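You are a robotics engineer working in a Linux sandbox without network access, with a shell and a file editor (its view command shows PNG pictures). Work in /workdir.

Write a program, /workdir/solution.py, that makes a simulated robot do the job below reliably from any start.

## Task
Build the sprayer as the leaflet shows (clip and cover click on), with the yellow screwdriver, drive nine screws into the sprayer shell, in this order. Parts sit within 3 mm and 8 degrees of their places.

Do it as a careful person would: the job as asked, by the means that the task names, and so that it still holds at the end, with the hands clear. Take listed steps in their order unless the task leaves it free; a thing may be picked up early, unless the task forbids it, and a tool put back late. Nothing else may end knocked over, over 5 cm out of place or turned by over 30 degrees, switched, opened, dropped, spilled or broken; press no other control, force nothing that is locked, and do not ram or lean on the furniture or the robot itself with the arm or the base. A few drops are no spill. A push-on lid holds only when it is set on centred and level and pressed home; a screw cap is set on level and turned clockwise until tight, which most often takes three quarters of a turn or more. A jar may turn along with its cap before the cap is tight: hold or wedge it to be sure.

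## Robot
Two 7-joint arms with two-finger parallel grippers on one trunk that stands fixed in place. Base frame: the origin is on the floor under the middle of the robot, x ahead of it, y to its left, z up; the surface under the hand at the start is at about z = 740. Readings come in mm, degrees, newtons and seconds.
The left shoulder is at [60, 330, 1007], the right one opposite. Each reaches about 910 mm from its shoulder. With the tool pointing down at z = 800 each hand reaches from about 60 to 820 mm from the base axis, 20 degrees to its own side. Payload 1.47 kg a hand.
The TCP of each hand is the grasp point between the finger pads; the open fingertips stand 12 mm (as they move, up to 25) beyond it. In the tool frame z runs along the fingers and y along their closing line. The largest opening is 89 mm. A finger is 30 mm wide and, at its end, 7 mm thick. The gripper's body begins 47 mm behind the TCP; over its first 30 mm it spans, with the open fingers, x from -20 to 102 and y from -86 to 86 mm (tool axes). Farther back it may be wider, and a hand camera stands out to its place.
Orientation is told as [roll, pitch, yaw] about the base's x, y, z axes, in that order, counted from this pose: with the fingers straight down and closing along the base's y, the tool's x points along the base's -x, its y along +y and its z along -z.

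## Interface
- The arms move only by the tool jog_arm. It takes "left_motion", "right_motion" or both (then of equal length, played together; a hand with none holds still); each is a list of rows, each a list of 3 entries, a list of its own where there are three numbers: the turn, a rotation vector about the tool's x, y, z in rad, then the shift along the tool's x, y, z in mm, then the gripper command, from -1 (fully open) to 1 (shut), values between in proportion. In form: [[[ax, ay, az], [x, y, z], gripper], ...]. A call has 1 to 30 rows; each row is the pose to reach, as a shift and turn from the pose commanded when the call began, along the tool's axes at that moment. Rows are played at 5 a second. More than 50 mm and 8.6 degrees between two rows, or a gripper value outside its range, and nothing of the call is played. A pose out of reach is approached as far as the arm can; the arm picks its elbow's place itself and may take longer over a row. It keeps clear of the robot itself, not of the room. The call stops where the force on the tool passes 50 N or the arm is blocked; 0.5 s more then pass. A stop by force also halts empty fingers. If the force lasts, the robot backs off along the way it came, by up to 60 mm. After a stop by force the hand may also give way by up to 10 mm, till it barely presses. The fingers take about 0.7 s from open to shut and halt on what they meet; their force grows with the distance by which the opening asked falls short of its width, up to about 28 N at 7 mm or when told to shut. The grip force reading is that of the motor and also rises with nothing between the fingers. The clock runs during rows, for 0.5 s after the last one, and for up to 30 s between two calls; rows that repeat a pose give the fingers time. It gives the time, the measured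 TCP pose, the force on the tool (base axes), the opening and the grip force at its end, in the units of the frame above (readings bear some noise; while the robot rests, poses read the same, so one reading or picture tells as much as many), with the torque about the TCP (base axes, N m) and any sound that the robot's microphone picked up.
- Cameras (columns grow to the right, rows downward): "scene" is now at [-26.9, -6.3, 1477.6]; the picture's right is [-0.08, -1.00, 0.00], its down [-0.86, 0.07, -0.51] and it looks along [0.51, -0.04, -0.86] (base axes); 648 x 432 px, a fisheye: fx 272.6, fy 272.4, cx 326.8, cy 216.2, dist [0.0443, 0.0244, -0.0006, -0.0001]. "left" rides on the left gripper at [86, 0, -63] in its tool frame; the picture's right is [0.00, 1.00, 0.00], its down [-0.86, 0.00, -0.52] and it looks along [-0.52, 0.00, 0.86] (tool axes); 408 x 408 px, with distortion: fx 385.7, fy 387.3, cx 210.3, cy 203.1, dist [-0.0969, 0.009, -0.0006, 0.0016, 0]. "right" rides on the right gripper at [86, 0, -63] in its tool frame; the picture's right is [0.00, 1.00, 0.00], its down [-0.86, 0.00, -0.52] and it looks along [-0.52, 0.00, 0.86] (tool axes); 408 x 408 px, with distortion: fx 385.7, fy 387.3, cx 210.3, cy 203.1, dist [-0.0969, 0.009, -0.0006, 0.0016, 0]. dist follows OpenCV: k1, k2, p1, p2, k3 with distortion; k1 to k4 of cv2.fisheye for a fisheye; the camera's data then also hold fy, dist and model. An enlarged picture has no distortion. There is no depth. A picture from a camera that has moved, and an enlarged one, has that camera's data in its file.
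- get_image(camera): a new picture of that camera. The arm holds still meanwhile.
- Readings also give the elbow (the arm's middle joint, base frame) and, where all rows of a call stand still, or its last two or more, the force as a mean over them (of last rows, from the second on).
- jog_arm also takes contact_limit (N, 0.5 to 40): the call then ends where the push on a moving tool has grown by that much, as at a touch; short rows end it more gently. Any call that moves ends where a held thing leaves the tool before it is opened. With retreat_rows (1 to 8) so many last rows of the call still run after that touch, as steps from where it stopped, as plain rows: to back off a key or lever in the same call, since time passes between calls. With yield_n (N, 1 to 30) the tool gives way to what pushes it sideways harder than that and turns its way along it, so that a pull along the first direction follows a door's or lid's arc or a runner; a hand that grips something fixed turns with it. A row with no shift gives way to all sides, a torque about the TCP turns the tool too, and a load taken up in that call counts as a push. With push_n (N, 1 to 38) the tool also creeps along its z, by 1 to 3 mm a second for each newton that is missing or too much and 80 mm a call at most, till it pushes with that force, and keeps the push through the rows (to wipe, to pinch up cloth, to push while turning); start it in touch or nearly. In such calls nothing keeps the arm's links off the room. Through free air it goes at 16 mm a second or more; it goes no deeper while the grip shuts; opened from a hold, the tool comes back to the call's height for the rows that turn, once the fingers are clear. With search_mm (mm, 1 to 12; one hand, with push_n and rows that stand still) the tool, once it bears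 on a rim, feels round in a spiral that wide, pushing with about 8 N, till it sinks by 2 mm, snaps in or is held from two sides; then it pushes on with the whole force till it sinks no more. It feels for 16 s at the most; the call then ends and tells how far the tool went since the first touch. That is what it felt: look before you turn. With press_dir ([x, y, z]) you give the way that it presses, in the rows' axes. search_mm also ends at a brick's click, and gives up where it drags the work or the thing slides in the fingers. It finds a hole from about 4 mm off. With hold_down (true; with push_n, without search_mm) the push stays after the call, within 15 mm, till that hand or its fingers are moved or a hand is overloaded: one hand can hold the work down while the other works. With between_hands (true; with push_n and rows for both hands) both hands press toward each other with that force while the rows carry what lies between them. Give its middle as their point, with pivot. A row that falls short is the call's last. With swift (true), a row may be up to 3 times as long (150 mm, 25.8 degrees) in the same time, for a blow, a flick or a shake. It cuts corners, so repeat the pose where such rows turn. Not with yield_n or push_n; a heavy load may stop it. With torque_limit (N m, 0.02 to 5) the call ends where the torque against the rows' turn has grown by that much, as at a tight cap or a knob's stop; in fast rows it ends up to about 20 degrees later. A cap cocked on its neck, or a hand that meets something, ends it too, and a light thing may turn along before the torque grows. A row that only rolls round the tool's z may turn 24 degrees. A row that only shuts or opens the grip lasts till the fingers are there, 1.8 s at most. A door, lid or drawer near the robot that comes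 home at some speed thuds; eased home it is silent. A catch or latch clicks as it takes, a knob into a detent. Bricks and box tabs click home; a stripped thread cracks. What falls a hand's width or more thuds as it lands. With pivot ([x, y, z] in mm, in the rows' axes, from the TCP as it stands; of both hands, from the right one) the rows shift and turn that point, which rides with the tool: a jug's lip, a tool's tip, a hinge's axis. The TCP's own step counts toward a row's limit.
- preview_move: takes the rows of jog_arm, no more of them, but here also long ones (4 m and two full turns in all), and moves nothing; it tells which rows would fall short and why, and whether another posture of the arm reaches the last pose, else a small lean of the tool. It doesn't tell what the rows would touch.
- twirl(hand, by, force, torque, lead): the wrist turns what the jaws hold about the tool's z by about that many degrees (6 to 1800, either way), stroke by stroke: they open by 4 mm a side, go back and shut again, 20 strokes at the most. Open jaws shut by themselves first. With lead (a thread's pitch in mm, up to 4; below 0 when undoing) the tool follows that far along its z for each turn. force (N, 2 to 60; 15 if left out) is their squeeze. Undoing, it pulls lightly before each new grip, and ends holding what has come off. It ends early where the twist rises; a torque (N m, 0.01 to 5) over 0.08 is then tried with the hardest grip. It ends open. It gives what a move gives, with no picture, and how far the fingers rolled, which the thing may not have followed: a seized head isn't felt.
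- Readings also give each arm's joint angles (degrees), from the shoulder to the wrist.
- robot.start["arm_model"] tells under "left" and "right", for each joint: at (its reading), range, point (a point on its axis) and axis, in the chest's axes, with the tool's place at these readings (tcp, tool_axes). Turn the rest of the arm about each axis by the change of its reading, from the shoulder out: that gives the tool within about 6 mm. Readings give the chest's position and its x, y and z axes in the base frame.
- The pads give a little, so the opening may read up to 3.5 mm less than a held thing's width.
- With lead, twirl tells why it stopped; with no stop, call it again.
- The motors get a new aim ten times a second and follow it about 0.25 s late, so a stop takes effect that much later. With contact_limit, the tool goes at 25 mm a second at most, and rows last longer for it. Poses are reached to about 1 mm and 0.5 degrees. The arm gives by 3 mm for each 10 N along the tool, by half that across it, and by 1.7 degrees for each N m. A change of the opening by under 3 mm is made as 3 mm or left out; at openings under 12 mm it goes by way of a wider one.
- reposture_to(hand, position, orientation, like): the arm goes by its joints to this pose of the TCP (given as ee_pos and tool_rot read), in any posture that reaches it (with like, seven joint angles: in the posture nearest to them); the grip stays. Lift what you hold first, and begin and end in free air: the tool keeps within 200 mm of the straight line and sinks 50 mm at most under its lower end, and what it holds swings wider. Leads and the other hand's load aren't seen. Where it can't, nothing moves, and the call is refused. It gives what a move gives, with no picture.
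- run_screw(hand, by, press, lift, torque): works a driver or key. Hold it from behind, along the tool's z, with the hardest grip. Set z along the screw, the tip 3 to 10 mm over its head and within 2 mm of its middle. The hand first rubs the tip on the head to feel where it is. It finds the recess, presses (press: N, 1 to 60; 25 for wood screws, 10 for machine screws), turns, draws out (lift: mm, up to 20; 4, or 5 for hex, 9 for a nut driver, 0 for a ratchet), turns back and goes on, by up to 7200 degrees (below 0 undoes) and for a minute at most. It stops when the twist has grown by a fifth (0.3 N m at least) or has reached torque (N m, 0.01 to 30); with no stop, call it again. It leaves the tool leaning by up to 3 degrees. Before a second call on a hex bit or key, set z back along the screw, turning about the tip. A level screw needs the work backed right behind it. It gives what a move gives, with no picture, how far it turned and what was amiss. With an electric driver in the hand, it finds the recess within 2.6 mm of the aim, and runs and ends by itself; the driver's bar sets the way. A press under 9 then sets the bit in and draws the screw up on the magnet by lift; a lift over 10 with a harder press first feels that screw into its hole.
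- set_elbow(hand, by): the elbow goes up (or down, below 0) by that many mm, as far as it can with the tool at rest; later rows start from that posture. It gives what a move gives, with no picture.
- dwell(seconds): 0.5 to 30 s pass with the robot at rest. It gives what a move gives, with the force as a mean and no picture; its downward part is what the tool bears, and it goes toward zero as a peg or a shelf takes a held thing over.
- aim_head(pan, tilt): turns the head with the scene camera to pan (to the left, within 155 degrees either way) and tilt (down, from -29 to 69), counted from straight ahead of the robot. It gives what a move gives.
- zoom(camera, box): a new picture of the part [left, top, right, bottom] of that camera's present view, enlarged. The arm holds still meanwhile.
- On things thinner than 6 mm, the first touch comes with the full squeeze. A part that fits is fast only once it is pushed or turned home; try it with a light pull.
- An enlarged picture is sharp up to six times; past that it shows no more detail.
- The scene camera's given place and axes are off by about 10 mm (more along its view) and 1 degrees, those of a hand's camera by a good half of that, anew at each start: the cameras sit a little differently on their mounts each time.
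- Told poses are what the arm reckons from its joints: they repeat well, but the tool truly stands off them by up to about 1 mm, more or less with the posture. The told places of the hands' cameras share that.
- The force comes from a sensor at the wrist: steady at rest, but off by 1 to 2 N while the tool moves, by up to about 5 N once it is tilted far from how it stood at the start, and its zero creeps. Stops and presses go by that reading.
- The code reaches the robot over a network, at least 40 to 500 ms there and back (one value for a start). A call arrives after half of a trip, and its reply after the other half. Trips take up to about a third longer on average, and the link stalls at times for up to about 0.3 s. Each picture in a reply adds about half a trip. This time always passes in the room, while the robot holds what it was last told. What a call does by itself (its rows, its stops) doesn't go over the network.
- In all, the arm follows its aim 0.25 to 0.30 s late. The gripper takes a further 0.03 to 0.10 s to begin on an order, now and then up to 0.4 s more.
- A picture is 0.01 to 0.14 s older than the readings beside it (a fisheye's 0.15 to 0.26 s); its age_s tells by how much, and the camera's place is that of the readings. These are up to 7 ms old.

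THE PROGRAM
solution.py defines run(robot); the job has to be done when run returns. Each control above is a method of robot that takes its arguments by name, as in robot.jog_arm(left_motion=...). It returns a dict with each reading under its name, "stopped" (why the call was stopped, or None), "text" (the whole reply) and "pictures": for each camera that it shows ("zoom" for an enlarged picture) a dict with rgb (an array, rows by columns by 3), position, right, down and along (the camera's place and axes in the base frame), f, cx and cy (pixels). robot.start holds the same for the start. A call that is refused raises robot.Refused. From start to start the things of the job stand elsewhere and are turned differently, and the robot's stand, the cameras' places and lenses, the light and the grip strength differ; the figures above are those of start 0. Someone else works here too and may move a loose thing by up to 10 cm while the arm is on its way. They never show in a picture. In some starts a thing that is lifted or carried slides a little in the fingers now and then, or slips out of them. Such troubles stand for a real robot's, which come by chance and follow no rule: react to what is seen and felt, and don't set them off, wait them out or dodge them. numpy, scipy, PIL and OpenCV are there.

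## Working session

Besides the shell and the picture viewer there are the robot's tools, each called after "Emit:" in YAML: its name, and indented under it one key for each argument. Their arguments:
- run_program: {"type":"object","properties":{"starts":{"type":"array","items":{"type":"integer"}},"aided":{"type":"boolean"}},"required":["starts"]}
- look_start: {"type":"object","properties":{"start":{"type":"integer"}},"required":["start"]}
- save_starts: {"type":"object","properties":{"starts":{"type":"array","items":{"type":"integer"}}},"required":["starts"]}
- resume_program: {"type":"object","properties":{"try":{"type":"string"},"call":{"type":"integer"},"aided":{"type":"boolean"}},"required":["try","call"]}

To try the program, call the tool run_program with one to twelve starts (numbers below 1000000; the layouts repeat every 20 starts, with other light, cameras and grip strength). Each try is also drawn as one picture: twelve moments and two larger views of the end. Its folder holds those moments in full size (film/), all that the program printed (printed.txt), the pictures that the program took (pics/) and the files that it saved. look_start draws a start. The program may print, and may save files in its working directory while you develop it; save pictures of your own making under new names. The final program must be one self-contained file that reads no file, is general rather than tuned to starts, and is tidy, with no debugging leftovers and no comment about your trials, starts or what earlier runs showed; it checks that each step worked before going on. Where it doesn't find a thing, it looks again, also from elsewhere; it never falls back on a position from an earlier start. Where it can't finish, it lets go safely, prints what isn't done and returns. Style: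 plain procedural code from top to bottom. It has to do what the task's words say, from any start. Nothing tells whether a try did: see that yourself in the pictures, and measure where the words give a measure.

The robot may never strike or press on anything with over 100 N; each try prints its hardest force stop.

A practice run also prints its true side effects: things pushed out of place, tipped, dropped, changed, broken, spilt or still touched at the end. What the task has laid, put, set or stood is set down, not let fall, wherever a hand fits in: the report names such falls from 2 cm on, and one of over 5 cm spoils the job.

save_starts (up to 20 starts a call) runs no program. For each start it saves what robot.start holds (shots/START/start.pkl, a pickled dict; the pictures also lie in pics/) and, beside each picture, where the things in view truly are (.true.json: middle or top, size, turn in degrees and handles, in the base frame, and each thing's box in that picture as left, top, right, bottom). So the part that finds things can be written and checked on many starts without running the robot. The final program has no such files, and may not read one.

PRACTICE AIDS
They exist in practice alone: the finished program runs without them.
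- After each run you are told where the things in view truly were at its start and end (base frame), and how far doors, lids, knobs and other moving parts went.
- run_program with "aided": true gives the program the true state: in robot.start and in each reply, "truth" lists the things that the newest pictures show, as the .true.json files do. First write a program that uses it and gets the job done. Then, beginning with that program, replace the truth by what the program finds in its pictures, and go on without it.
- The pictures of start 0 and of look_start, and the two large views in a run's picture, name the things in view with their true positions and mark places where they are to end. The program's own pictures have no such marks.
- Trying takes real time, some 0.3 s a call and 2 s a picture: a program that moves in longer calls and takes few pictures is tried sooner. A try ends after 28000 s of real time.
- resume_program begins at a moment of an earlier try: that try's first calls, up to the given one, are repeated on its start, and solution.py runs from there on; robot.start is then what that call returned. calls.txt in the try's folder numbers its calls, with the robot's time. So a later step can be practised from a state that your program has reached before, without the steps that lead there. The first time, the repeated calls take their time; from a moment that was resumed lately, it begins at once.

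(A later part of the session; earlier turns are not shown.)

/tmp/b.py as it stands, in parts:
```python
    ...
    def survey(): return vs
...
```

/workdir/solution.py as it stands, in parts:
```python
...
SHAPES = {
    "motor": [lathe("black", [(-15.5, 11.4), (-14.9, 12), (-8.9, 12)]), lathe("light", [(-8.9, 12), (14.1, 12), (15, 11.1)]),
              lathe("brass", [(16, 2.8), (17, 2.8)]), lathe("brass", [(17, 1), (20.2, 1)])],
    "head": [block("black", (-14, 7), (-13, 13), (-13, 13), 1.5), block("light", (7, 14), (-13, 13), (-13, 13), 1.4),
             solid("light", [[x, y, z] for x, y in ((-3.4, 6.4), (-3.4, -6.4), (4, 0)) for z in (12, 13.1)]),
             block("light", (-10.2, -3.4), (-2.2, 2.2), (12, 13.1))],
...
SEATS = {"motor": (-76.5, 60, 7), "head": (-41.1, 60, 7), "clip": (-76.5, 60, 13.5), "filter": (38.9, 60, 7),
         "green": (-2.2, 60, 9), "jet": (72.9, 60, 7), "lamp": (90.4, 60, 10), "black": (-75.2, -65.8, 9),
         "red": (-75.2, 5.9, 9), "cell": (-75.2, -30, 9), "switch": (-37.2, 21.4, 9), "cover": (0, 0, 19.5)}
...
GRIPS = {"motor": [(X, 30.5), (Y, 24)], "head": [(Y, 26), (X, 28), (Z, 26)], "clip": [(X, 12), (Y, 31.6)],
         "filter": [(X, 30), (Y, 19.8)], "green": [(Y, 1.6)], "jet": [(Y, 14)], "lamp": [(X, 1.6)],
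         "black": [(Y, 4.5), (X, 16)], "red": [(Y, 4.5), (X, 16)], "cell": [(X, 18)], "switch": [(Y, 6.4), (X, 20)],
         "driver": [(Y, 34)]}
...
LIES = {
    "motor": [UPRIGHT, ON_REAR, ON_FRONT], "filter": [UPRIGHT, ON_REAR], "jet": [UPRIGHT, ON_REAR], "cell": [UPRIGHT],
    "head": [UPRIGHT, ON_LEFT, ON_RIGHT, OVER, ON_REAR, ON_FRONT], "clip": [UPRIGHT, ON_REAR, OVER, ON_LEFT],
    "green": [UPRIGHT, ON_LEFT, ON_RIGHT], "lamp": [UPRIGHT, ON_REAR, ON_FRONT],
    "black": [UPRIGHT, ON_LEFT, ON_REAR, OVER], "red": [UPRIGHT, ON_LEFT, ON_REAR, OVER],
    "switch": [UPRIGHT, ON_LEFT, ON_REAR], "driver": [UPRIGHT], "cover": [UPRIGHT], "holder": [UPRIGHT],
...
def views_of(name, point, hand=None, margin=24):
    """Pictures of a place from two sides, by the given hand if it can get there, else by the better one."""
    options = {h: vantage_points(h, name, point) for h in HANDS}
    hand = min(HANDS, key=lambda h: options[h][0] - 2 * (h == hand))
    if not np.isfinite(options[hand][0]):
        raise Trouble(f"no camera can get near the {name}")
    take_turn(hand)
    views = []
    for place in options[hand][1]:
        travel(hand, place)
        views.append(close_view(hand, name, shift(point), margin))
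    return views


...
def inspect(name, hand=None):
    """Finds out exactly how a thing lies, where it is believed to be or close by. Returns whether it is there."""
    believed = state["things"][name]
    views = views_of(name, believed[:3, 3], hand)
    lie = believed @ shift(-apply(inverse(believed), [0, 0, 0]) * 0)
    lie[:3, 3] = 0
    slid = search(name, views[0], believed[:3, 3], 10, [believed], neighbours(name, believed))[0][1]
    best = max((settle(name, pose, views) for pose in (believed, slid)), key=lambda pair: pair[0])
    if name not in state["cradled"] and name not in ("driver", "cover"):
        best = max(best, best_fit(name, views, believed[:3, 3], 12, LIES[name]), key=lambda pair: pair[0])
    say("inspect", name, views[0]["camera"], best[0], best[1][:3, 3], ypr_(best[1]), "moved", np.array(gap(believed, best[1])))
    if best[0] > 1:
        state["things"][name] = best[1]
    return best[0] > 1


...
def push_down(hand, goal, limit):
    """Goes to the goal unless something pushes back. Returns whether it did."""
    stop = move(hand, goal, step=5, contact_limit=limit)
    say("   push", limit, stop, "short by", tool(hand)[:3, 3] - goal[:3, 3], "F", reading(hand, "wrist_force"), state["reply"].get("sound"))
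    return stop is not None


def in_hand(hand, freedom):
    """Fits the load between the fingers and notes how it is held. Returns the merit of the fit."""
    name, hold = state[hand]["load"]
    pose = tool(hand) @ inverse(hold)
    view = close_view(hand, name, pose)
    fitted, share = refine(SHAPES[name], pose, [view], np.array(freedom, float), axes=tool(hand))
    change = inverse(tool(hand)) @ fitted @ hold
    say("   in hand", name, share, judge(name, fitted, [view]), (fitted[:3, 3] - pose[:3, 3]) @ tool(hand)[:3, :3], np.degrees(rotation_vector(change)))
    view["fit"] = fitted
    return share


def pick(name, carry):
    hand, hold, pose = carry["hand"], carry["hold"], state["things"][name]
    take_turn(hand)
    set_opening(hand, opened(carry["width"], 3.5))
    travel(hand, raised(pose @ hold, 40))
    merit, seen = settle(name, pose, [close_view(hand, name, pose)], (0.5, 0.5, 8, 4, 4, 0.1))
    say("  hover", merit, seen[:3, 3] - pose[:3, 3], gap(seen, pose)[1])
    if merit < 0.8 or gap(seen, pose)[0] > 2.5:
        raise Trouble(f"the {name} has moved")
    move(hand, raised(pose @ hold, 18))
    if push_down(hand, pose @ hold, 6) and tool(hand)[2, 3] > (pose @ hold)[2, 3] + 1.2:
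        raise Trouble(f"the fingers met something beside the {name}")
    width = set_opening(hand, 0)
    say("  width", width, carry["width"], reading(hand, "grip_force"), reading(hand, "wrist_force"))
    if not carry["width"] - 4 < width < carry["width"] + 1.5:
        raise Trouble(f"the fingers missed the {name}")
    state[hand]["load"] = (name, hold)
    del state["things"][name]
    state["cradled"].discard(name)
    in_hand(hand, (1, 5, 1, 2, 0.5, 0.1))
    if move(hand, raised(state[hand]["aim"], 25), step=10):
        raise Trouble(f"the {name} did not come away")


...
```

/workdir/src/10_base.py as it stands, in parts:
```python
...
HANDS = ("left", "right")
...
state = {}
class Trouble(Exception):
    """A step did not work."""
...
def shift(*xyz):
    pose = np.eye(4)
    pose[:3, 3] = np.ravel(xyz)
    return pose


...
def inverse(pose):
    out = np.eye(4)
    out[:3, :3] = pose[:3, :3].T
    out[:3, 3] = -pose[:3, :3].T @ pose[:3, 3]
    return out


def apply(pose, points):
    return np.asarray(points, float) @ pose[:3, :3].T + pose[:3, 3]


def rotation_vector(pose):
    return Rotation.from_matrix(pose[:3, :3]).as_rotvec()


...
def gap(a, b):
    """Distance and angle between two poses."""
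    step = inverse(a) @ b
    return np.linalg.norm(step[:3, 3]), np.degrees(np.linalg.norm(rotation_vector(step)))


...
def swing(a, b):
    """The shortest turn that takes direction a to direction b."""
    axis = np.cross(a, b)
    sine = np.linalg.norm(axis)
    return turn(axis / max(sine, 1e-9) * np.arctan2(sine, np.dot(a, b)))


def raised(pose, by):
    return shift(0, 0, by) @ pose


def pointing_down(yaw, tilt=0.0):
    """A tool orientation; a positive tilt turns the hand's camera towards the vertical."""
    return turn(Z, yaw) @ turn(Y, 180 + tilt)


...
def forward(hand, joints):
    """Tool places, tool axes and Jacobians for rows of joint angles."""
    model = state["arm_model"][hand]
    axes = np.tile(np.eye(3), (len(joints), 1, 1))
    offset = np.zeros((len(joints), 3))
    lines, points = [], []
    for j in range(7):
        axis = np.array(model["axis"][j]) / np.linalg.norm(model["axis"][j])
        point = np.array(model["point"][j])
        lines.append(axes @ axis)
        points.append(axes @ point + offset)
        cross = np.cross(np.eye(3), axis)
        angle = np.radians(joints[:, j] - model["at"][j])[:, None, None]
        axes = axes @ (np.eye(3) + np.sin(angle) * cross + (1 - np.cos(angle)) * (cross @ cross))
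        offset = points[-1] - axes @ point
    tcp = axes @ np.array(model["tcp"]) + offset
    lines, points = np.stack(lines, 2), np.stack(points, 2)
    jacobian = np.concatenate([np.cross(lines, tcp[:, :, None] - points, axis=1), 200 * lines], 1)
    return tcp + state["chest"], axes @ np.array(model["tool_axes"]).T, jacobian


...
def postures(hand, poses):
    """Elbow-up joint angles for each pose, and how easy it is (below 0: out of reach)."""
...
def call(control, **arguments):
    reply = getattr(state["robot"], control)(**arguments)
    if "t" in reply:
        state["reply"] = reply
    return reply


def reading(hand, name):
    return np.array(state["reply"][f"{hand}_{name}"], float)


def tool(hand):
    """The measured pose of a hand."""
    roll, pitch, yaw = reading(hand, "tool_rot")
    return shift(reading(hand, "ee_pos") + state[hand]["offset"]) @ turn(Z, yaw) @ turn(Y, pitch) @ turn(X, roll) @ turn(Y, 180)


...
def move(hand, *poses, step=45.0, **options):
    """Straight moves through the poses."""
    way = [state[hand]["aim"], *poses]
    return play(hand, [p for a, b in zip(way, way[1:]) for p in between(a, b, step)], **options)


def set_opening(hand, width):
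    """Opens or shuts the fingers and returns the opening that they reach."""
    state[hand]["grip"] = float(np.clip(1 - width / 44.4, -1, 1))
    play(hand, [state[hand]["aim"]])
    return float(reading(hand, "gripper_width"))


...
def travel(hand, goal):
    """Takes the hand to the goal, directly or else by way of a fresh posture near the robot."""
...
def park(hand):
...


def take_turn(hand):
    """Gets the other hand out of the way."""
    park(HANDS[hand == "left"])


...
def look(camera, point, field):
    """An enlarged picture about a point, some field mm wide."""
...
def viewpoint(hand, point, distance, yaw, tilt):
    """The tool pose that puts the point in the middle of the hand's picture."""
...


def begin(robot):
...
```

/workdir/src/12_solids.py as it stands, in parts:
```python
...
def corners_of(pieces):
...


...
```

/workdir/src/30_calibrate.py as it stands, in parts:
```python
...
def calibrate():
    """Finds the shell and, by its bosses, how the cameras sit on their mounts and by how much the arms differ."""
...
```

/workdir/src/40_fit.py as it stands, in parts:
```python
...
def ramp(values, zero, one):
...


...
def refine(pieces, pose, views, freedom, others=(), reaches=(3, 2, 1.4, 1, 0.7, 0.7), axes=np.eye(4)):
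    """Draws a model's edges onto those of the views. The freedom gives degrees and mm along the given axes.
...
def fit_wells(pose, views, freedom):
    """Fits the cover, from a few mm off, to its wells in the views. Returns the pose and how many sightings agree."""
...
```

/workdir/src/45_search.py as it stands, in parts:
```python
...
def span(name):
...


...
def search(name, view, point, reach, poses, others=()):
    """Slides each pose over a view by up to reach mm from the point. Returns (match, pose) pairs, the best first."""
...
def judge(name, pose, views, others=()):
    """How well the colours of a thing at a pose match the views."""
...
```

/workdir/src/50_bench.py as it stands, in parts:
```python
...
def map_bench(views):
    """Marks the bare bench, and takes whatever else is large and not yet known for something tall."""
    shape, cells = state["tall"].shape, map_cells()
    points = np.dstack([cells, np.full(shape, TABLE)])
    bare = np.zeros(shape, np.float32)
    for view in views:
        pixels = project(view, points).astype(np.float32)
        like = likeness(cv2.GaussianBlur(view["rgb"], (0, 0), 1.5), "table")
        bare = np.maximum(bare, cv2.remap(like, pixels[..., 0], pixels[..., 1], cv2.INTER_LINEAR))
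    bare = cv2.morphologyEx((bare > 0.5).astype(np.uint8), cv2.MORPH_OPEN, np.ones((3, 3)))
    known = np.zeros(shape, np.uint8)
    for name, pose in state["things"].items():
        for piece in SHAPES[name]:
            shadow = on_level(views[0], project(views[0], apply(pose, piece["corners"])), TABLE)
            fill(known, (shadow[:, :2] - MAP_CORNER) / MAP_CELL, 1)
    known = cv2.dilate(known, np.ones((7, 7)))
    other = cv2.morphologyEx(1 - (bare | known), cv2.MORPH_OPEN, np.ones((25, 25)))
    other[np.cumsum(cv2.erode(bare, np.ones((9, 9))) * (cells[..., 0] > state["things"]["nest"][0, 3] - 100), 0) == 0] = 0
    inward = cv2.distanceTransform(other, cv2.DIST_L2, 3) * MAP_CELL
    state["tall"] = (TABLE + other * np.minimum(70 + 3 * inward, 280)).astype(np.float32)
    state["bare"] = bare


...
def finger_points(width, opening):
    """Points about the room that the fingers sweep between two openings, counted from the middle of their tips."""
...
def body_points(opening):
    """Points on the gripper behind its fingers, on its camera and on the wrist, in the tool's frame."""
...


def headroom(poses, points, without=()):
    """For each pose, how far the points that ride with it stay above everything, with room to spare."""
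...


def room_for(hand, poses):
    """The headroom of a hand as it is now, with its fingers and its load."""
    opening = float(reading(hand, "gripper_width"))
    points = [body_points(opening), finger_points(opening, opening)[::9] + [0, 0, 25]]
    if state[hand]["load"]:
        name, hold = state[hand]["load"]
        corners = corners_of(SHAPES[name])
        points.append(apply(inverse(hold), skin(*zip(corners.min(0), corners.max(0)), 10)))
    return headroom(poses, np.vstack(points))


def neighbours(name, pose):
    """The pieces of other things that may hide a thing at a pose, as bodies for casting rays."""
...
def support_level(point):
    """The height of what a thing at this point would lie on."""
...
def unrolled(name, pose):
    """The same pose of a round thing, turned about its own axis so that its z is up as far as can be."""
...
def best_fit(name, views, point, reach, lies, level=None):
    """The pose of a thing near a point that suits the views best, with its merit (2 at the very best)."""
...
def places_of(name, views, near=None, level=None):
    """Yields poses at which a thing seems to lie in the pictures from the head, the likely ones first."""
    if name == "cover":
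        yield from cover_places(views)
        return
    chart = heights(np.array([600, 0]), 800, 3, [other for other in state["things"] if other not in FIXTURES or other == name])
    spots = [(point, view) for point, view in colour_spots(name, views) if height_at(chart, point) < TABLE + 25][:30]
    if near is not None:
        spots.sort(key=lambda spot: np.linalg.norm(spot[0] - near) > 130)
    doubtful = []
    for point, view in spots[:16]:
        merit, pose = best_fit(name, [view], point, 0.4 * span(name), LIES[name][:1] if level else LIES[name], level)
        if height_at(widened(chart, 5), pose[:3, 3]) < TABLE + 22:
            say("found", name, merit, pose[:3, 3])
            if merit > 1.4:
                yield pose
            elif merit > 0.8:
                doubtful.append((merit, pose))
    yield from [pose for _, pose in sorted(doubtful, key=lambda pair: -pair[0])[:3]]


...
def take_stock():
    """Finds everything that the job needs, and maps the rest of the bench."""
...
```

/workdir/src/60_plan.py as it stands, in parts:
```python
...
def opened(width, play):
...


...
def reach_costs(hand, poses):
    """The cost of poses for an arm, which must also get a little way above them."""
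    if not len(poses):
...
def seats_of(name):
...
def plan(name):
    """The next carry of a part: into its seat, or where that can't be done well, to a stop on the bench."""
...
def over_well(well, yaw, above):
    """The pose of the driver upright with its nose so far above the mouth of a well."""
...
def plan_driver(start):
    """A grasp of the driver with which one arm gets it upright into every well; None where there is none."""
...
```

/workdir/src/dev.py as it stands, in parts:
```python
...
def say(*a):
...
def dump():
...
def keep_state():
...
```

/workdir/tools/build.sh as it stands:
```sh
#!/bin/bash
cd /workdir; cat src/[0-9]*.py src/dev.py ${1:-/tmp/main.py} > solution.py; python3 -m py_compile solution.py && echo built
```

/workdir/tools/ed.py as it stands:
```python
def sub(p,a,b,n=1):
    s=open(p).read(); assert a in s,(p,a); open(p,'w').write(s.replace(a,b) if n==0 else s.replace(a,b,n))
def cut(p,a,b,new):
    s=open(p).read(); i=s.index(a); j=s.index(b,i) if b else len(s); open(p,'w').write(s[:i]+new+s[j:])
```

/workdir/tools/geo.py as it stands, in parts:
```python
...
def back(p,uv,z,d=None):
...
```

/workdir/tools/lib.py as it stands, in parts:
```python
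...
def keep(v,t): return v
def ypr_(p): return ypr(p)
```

View /tmp/m.png

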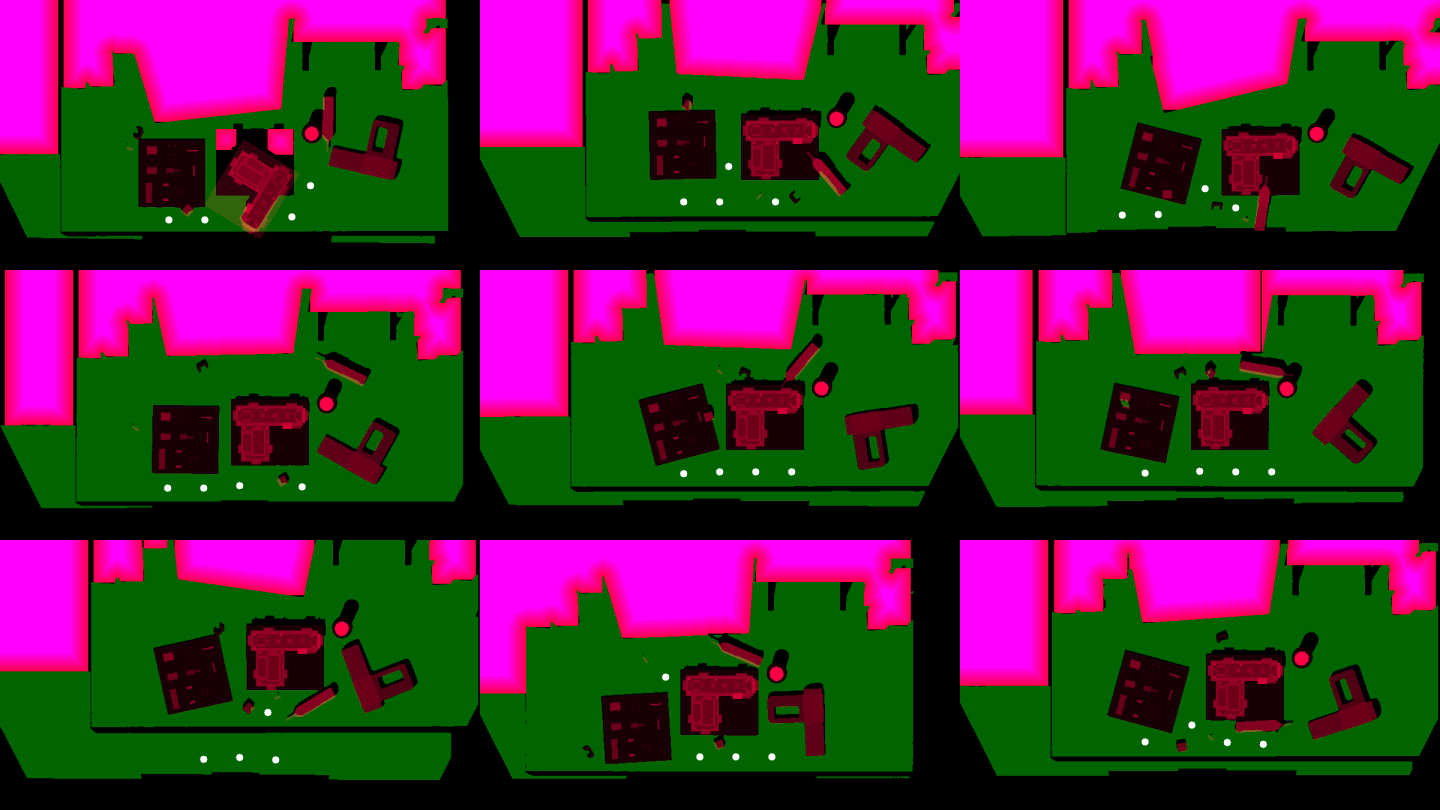

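```bash
cd /workdir; python3 - <<'E'
exec(open('tools/ed.py').read())
p='src/50_bench.py'
sub(p,'''    state["bare"] = bare
''','''    sides = [state["things"][name][1, 3] for name in {"nest", "board"} & set(state["things"])]
    band = (cells[..., 1] > min(sides) - 250) & (cells[..., 1] < max(sides) + 150)
    patches = cv2.connectedComponents(bare * band, connectivity=4)[1]
    beside = patches[(cv2.dilate(known, np.ones((5, 5))) > 0) & (patches > 0)]
    state["bare"] = patches == np.bincount(beside).argmax()
''')
sub(p,'if merit > 1.4:','if merit > (1.25 if name == "holder" else 1.45):')
p='src/10_base.py'
sub(p,'''def set_opening(hand, width):''','''def home_in(hand, goal):
    """Makes up for what the arm still stands off a goal that it was sent to."""
    for _ in range(3):
        distance, angle = gap(goal, tool(hand))
        say("    home", goal[:3, 3] - tool(hand)[:3, 3], angle)
        if distance < 0.3 and angle < 0.2:
            return
        move(hand, goal @ inverse(tool(hand)) @ state[hand]["aim"])


def set_opening(hand, width):''')
sub(p,'''def take_turn(hand):
    """Gets the other hand out of the way."""
    park(HANDS[hand == "left"])
''','''def other(hand):
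    return HANDS[hand == "left"]
''')
sub(p,'''    if "t" in reply:
        state["reply"] = reply
''','''    if "t" in reply:
        state["reply"] = reply
        if reply["stopped"] or "ound" in reply["text"]: say("      >", reply["stopped"], [(k, reply[k]) for k in reply if "ound" in k], [l for l in reply["text"].split("\\n") if "ound" in l])
''')
E
sed -i 's/for other in state\["things"\] if other not in FIXTURES or other == name/for thing in state["things"] if thing not in FIXTURES or thing == name/; s/3, \[other for thing in/3, [thing for thing in/' src/50_bench.py; grep -n "other\b" src/[1-6]*.py | grep -v '"other"' | cut -c1-170
cat > src/70_steps.py <<'E'


# ---------------------------------------------------------------- looking closely

def close_view(hand, name, pose):
    return keep(look(hand, pose[:3, 3], span(name) * 1.25 + 24), name)


def arm_line(pose, elbow):
    """Points along a gripper, its camera and its forearm."""
    wrist = apply(pose, [0, 0, -250])
    return np.vstack([apply(pose, [[0, 0, -60], [0, 0, -120], [60, 0, -85], [0, 0, -185]]), np.linspace(wrist, elbow, 6)])


def vantage_points(hand, point, distance):
    """Two places with a good angle between them from which the hand's camera sees a point, with their cost."""
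    poses = np.array([viewpoint(hand, point, distance + extra, yaw, tilt)
                      for extra in (0, 90) for tilt in (31, 15, 0, -12, -24) for yaw in range(0, 360, 20)])
    joints, ease = postures(hand, poses)
    room = headroom(poses, np.vstack([body_points(89), finger_points(20, 89)[::9] + [0, 0, 25]]))
    sights = poses @ state[hand]["mount"]
    far = np.linalg.norm(sights[:, :3, 3] - point, axis=1) / distance
    cost = np.where((ease > 0.05) & (room > 10), 3 * (far - 1) + (1 - ease) ** 2 + ramp(sights[:, 2, 2], -0.7, -0.5), np.inf)
    if state[other(hand)]["load"]:
        busy = cKDTree(arm_line(tool(other(hand)), reading(other(hand), "elbow")))
        for k, (pose, sight) in enumerate(zip(poses, sights)):
            elbow = np.array(state["arm_model"][hand]["point"][0]) + state["chest"] + [0, 0, 300]
            apart = busy.query(arm_line(pose, elbow))[0].min()
            hidden = busy.query(np.linspace(point, sight[:3, 3], 12))[0].min()
            cost[k] += np.inf if apart < 150 else ramp(apart, 220, 150) + 3 * ramp(hidden, 75, 45)
    apart = np.degrees(np.arccos(np.clip(sights[:, :3, 2] @ sights[:, :3, 2].T, -1, 1)))
    roll = joints[:, 6]
    pairs = (cost + np.abs(roll - reading(hand, "joint angles")[6]) / 500)[:, None] + cost + np.abs(roll[:, None] - roll) / 500
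    pairs += 5 * ramp(apart, 55, 0)
    first, second = np.unravel_index(pairs.argmin(), pairs.shape)
    return pairs.min(), poses[[first, second]]


def views_of(name, point, hand=None):
    """Pictures of a place from two sides, by the given hand if it gets there well, else by the better one."""
    options = {h: vantage_points(h, point, max(200, 1.45 * span(name))) for h in HANDS}
    hand = min(HANDS, key=lambda h: options[h][0] - 2 * (h == hand))
    if not np.isfinite(options[hand][0]):
        raise Trouble(f"no camera can get near the {name}")
    park(other(hand))
    views = []
    for place in options[hand][1]:
        travel(hand, place)
        views.append(close_view(hand, name, shift(point)))
    return views


def settle(name, pose, views, freedom=(4, 4, 8, 4, 4, 2)):
    """Fits a thing that is near the given pose. Returns the merit, 2 at the very best, and the pose."""
    others, freedom = neighbours(name, pose), np.array(freedom, float)
    if name == "cover":
        pose, count = fit_wells(pose, views, freedom)
        return min(count / (2.5 * len(views)), 2), pose
    pose, share = refine(SHAPES[name], pose, views, freedom, others)
    return share + judge(name, pose, views, others), unrolled(name, pose)


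def grounded(name, pose):
    """The pose with the thing set exactly on what bears it, where it is within the error of the pictures from there."""
    level = state["things"]["board"][2, 3] + 2 if name in state["cradled"] else support_level(pose[:3, 3])
    for lie in LIES[name]:
        up = pose[:3, :3] @ lie[2, :3]
        flat = pose.copy()
        flat[:3, :3] = swing(up, Z)[:3, :3] @ pose[:3, :3]
        flat = raised(flat, level - apply(flat, corners_of(SHAPES[name]))[:, 2].min())
        if gap(flat, pose)[0] < 2.2 and gap(flat, pose)[1] < 2.5:
            return flat
    return pose


def inspect(name, hand=None):
    """Finds out exactly how a thing lies, where it is believed to be or close by. Returns whether it is there."""
    believed = state["things"][name]
    views = views_of(name, believed[:3, 3], hand)
    tries = [settle(name, believed, views)]
    if name != "cover":
        tries.append(settle(name, search(name, views[0], believed[:3, 3], 10, [believed], neighbours(name, believed))[0][1], views))
    if name not in state["cradled"] and name not in HANDLES:
        tries.append(best_fit(name, views, believed[:3, 3], 12, LIES[name]))
    merit, pose = max(tries, key=lambda pair: pair[0])
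    say("inspect", name, views[0]["camera"], merit, pose[:3, 3], ypr_(pose), "moved", np.array(gap(believed, pose)), "ground", np.array(gap(pose, grounded(name, pose))))
    if merit > 1.1:
        state["things"][name] = grounded(name, pose)
    return merit > 1.1


def locate(name):
    """Makes sure how a thing lies: looks where it was, and then over the whole bench."""
    things = state["things"]
    if name in things and inspect(name):
        return
    near = things.pop(name)[:3, 3] if name in things else None
    state["cradled"].discard(name)
    for _ in range(2):
        for pose in places_of(name, survey(), near):
            things[name] = pose
            if inspect(name):
                return
            del things[name]
    raise Trouble(f"the {name} was not found")


# ---------------------------------------------------------------- picking and placing

def lower(hand, by, limit):
    """Lets the hand straight down until something pushes back."""
    z = tool(hand)[2, 3]
    stop = move(hand, raised(state[hand]["aim"], -by), step=5, contact_limit=limit)
    say("   lower", limit, stop, "short by", tool(hand)[2, 3] - z + by, "F", reading(hand, "wrist_force"))


def lift(hand, by):
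    if move(hand, raised(state[hand]["aim"], by), step=15):
        raise Trouble(f"the {hand} hand could not be lifted")


def held_as(hand, name, pose):
    """The hold on a thing that lay at the pose, once the pads have centred it and laid themselves flat on it."""
    hold = inverse(pose) @ tool(hand)
    axis = max((axis for axis, _ in GRIPS[name]), key=lambda axis: abs(axis @ hold[:3, 1]))
    middle = np.array(HANDLES[name][1]) if name in HANDLES else np.zeros(3)
    tips = apply(hold, [0, 0, 20])
    hold = shift(tips) @ swing(hold[:3, 1], axis * np.sign(axis @ hold[:3, 1])) @ shift(-tips) @ hold
    return shift(axis * (axis @ (middle - tips))) @ hold


def in_hand(hand, freedom):
    """Fits the load between the fingers and notes how it is held. Returns the merit of the fit."""
    name, hold = state[hand]["load"]
    pose = tool(hand) @ inverse(hold)
    view = close_view(hand, name, pose)
    fitted, share = refine(SHAPES[name], pose, [view], np.array(freedom, float), axes=tool(hand))
    change = inverse(tool(hand)) @ fitted @ hold
    say("   in hand", name, share, judge(name, fitted, [view]), (fitted[:3, 3] - pose[:3, 3]) @ tool(hand)[:3, :3], np.degrees(rotation_vector(change)))
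    view["fit"], view["hold"] = fitted, hold
    return share


def pick(name, carry):
    hand, hold, pose = carry["hand"], carry["hold"], state["things"][name]
    park(other(hand))
    set_opening(hand, opened(carry["width"], 3.5))
    travel(hand, raised(pose @ hold, 90 if name == "cover" else 40))
    merit, seen = settle(name, pose, [close_view(hand, name, pose)], (0.01, 0.01, 1, 2, 2, 0.01))
    say("  hover", merit, seen[:3, 3] - pose[:3, 3], gap(seen, pose)[1])
    if merit < 0.7 or gap(seen, pose)[0] > 2.5:
        raise Trouble(f"the {name} has moved")
    grasp = seen @ hold
    move(hand, raised(grasp, 20))
    home_in(hand, raised(grasp, 20))
    lower(hand, 20, 5)
    if tool(hand)[2, 3] > grasp[2, 3] + 1.5:
        raise Trouble(f"the fingers met something beside the {name}")
    width = set_opening(hand, 0)
    say("  width", width, carry["width"], reading(hand, "grip_force"), reading(hand, "wrist_force"), "off", tool(hand)[:3, 3] - grasp[:3, 3])
    if not carry["width"] - 4 < width < carry["width"] + 1.5:
        raise Trouble(f"the fingers missed the {name}")
    state[hand]["load"] = (name, held_as(hand, name, seen))
    del state["things"][name]
    state["cradled"].discard(name)
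    in_hand(hand, (1, 5, 1, 2, 0.5, 0.01))
    lift(hand, 25)


def watch_load(hand):
    """Lets the other hand's camera measure how the load is held."""
    name, hold = state[hand]["load"]
    pose, watcher = tool(hand) @ inverse(hold), other(hand)
    point = apply(pose, [NOSE - 25, 0, 0]) if name == "driver" else pose[:3, 3]
    cost, places = vantage_points(watcher, point, 330 if name == "cover" else 260)
    if not np.isfinite(cost):
        raise Trouble(f"no camera can get near the {name}")
    views = []
    for place in places:
        travel(watcher, place)
        views.append(keep(look(watcher, point, 120 if name == "driver" else span(name) * 1.25 + 24), "watch " + name))
    park(watcher)
    if name == "cover":
        fitted, share = fit_wells(pose, views, np.array([5, 5, 5, 5, 5, 5.0]))
    else:
        fitted, share = refine(SHAPES[name], pose, views, np.array([3, 10, 3, 5, 2, 5.0]), axes=tool(hand))
    tip = [NOSE, 0, 0] if name == "driver" else [0, 0, 0]
    say("   watch", name, cost, share, (apply(fitted, tip) - apply(pose, tip)) @ tool(hand)[:3, :3], np.degrees(rotation_vector(inverse(tool(hand)) @ fitted @ hold)))
    state[hand]["load"] = (name, inverse(fitted) @ tool(hand))


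def release(hand, width):
    name, hold = state[hand]["load"]
    state["things"][name] = tool(hand) @ inverse(hold)
    state[hand]["load"] = None
    set_opening(hand, opened(width, 2.5))
    lift(hand, 40)


def place(name, carry):
    hand, goal = carry["hand"], carry["goal"]
    travel(hand, raised(goal @ state[hand]["load"][1], 40))
    in_hand(hand, (1, 5, 1, 2, 0.5, 2))
    if name == "cover":
        watch_load(hand)
    above = raised(goal @ state[hand]["load"][1], 22)
    move(hand, above)
    home_in(hand, above)
    lower(hand, 22 + 3 - carry["drop"], 7 if carry["final"] else 3)
    say("   placed", (tool(hand) @ inverse(state[hand]["load"][1]))[:3, 3] - goal[:3, 3])
    release(hand, carry["width"])
    state["things"][name] = goal


def press(name, point, force):
    """Presses straight down on a point of a thing with shut fingers."""
    target = apply(state["things"][name], point)
    poses = np.array([shift(target) @ pointing_down(yaw, tilt) @ shift(-np.sign(tilt) * -12, 0, -24.4)
                      for yaw in range(0, 360, 30) for tilt in (0, 15, -15)])
    costs = np.array([reach_costs(hand, poses) + 3 * (1 + poses[:, 2, 2] < -9) + 60 * (1 + poses[:, 2, 2]) for hand in HANDS])
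    side, k = np.unravel_index(costs.argmin(), costs.shape)
    hand = HANDS[side]
    park(other(hand))
    set_opening(hand, 0)
    travel(hand, raised(poses[k], 15))
    home_in(hand, raised(poses[k], 15))
    lower(hand, 25, 4)
    say("   touch", tool(hand)[2, 3] - poses[k][2, 3])
    for _ in range(5):
        lower(hand, 6, 6)
        say("   pressed", tool(hand)[2, 3] - poses[k][2, 3])
        if reading(hand, "wrist_force")[2] > force:
            break
    lift(hand, 40)


def sits(name, hand):
    """Whether a part is in its seat."""
    seat = min(seats_of(name), key=lambda seat: gap(seat, state["things"][name])[1])
    merit, pose = settle(name, seat, views_of(name, seat[:3, 3], hand), (5, 5, 5, 3, 3, 3))
    say(" seated", name, merit, apply(inverse(state["things"]["shell"]), pose[:3, 3]) - SEATS[name], ypr_(inverse(seat) @ pose))
    return True


def back_off():
    for hand in HANDS:
        if not state[hand]["load"]:
            set_opening(hand, max(13, reading(hand, "gripper_width") + 4))
        move(hand, raised(state[hand]["aim"], 30))


def fit_part(name):
    for _ in range(5):
        try:
            locate(name)
            carry = plan(name)
            start = state["things"][name] @ carry["hold"]
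            say(" plan", name, carry["hand"], carry["final"], carry["cost"], carry["width"], carry["drop"], "hold", carry["hold"][:3, 3], carry["hold"][:3, 2],
                "tool z", start[:3, 2], "goal", carry["goal"][:3, 3])
            pick(name, carry)
            place(name, carry)
            if carry["final"]:
                if name in ("clip", "cover"):
                    sits(name, carry["hand"])
                    for point in PRESS_POINTS[name]:
                        press(name, point, 30)
                if sits(name, carry["hand"]):
                    return
        except Trouble as trouble:
            say("TROUBLE", trouble)
            if any(state[h]["load"] for h in HANDS):
                raise
            back_off()
    raise Trouble(f"the {name} is not in its seat")


PRESS_POINTS = {"clip": [(0, 0, 8.5)], "cover": [(-20, 60, 13.5), (-70, -40, 6.5)]}


def drive_screws():
    locate("driver")
    home = state["things"]["driver"]
    carry = plan_driver(home)
    hand = carry["hand"]
    say(" plan driver", hand, carry["cost"], carry["yaw"], carry["hold"][:3, 3], carry["hold"][:3, 2])
    pick("driver", carry)
    say("  weight", reading(hand, "wrist_force"), reading(hand, "torque"))
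    for well in range(9):
        travel(hand, over_well(well, carry["yaw"], 25) @ state[hand]["load"][1])
        in_hand(hand, (1, 5, 1, 2, 0.5, 2))
        if well in (0, 4, 8):
            watch_load(hand)
        above = over_well(well, carry["yaw"], 8) @ state[hand]["load"][1]
        move(hand, above)
        home_in(hand, above)
        lower(hand, 24, 4)
        say("  well", well, tool(hand)[:3, 3] - above[:3, 3] + [0, 0, 8])
        lower(hand, 5, 6)
        call("dwell", seconds=1.5)
        say("  well", well, tool(hand)[:3, 3] - above[:3, 3] + [0, 0, 8], reading(hand, "wrist_force"))
        move(hand, raised(above, 10), step=10)
    place("driver", dict(carry, goal=home))
    views_of("cover", state["things"]["cover"][:3, 3])
E
cat > /tmp/main.py <<'E'
def run(robot):
    try:
        begin(robot)
        calibrate()
        take_stock()
        for name in SEATS:
            say("=====", name, state["reply"]["t"], time.process_time())
            fit_part(name)
        say("===== screws", state["reply"]["t"], time.process_time())
        drive_screws()
        for h in HANDS: park(h)
    finally:
        keep_state(); dump()
E
tools/build.sh
```

```text
src/10_base.py:288:def other(hand):
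src/12_solids.py:11:        for k, other in enumerate(neighbours):
src/12_solids.py:12:            first, second = hull.equations[[face, other], :3]
src/12_solids.py:13:            if face < other and first @ second < 0.9999:
src/30_calibrate.py:63:    """Reachable viewpoints of a point that differ from each other as much as possible."""
src/45_search.py:98:        if all(np.linalg.norm(point - other) > 0.5 * span(name) for other, _ in chosen):
src/50_bench.py:32:    other = cv2.morphologyEx(1 - (bare | known), cv2.MORPH_OPEN, np.ones((25, 25)))
src/50_bench.py:33:    other[np.cumsum(cv2.erode(bare, np.ones((9, 9))) * (cells[..., 0] > state["things"]["nest"][0, 3] - 100), 0) == 0] = 0
src/50_bench.py:34:    inward = cv2.distanceTransform(other, cv2.DIST_L2, 3) * MAP_CELL
src/50_bench.py:35:    state["tall"] = (TABLE + other * np.minimum(70 + 3 * inward, 280)).astype(np.float32)
src/50_bench.py:121:    """The pieces of other things that may hide a thing at a pose, as bodies for casting rays."""
src/50_bench.py:123:    for other, place in state["things"].items():
src/50_bench.py:125:        pieces = [piece for piece in SHAPES[other] if other != name and (
built
```

Emit:
run_program:
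  starts: [0]

```text
start 0: the program crashed; ended at 549 s after 395 calls; force stops 0; side effects: none; picture: runs/014_start0/film.png
truly, at the start (base frame, mm): pump motor middle [628.0, 226.0, 760.0], turned -107.0 degrees; pump head middle [517.0, 357.0, 753.0], turned 29.0 degrees; green circuit board middle [612.0, 91.0, 763.0], turned -96.0 degrees; line filter middle [562.0, 233.0, 758.0], turned -107.0 degrees; brass jet middle [554.0, 162.0, 755.0], turned 85.0 degrees; blue lamp board middle [547.0, 94.0, 761.0], turned -96.0 degrees; red contact middle [509.0, 192.0, 762.0], turned -96.0 degrees; black contact middle [459.0, 197.0, 762.0], turned -96.0 degrees; sprayer cell middle [489.0, 250.0, 757.0], turned -96.0 degrees; teal micro switch middle [400.0, -25.0, 750.0], turned 58.0 degrees; orange motor clip middle [373.0, 224.0, 746.0], turned 131.0 degrees; sprayer cover middle [447.0, -427.0, 753.0], turned -128.0 degrees; yellow screwdriver middle [699.0, -346.0, 757.0], turned -75.0 degrees; sprayer shell middle [553.0, -100.0, 771.0], turned -90.0 degrees; grey parts board middle [544.0, 166.0, 749.0], turned -96.0 degrees; leaflet middle [819.0, 9.0, 873.0], turned -79.0 degrees
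truly, at the end (base frame, mm): pump motor middle [613.0, -23.0, 778.0], turned -2.0 degrees; pump head middle [613.0, -59.0, 778.0], turned -90.0 degrees; green circuit board middle [610.0, -98.0, 777.0], turned -90.0 degrees; line filter middle [612.0, -139.0, 778.0], turned -81.0 degrees; brass jet middle [556.0, 162.0, 755.0], turned -4.0 degrees; blue lamp board middle [547.0, 94.0, 761.0], turned -96.0 degrees; red contact middle [509.0, 192.0, 762.0], turned -96.0 degrees; black contact middle [459.0, 197.0, 762.0], turned -96.0 degrees; sprayer cell middle [489.0, 250.0, 757.0], turned -96.0 degrees; orange motor clip middle [613.0, -24.0, 786.0], turned -90.0 degrees; sprayer cover middle [447.0, -427.0, 753.0], turned -128.0 degrees; yellow screwdriver middle [699.0, -346.0, 757.0], turned -75.0 degrees; sprayer shell middle [553.0, -100.0, 771.0], turned -90.0 degrees; grey parts board middle [544.0, 166.0, 749.0], turned -96.0 degrees; leaflet middle [819.0, 6.0, 873.0], turned -79.0 degrees; motor stock box middle [863.0, 410.0, 770.0], turned -88.0 degrees
Traceback (most recent call last):
  File "solution.py", line 1690, in run
    fit_part(name)
    ~~~~~~~~^^^^^^
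  File "solution.py", line 1617, in fit_part
    locate(name)
    ~~~~~~^^^^^^
  File "solution.py", line 1457, in locate
    if name in things and inspect(name):
                          ~~~~~~~^^^^^^
  File "solution.py", line 1441, in inspect
    views = views_of(name, believed[:3, 3], hand)
  File "solution.py", line 1410, in views_of
    travel(hand, place)
    ~~~~~~^^^^^^^^^^^^^
  File "solution.py", line 256, in travel
    stop = "fell short" if way is None else play(hand, way)
                                            ~~~~^^^^^^^^^^^
  File "solution.py", line 169, in play
    reply = call("jog_arm", **{f"{hand}_motion": rows}, **options)
  File "solution.py", line 145, in call
    reply = getattr(state["robot"], control)(**arguments)
Refused: row 10 steps farther than a row can; nothing moved
```

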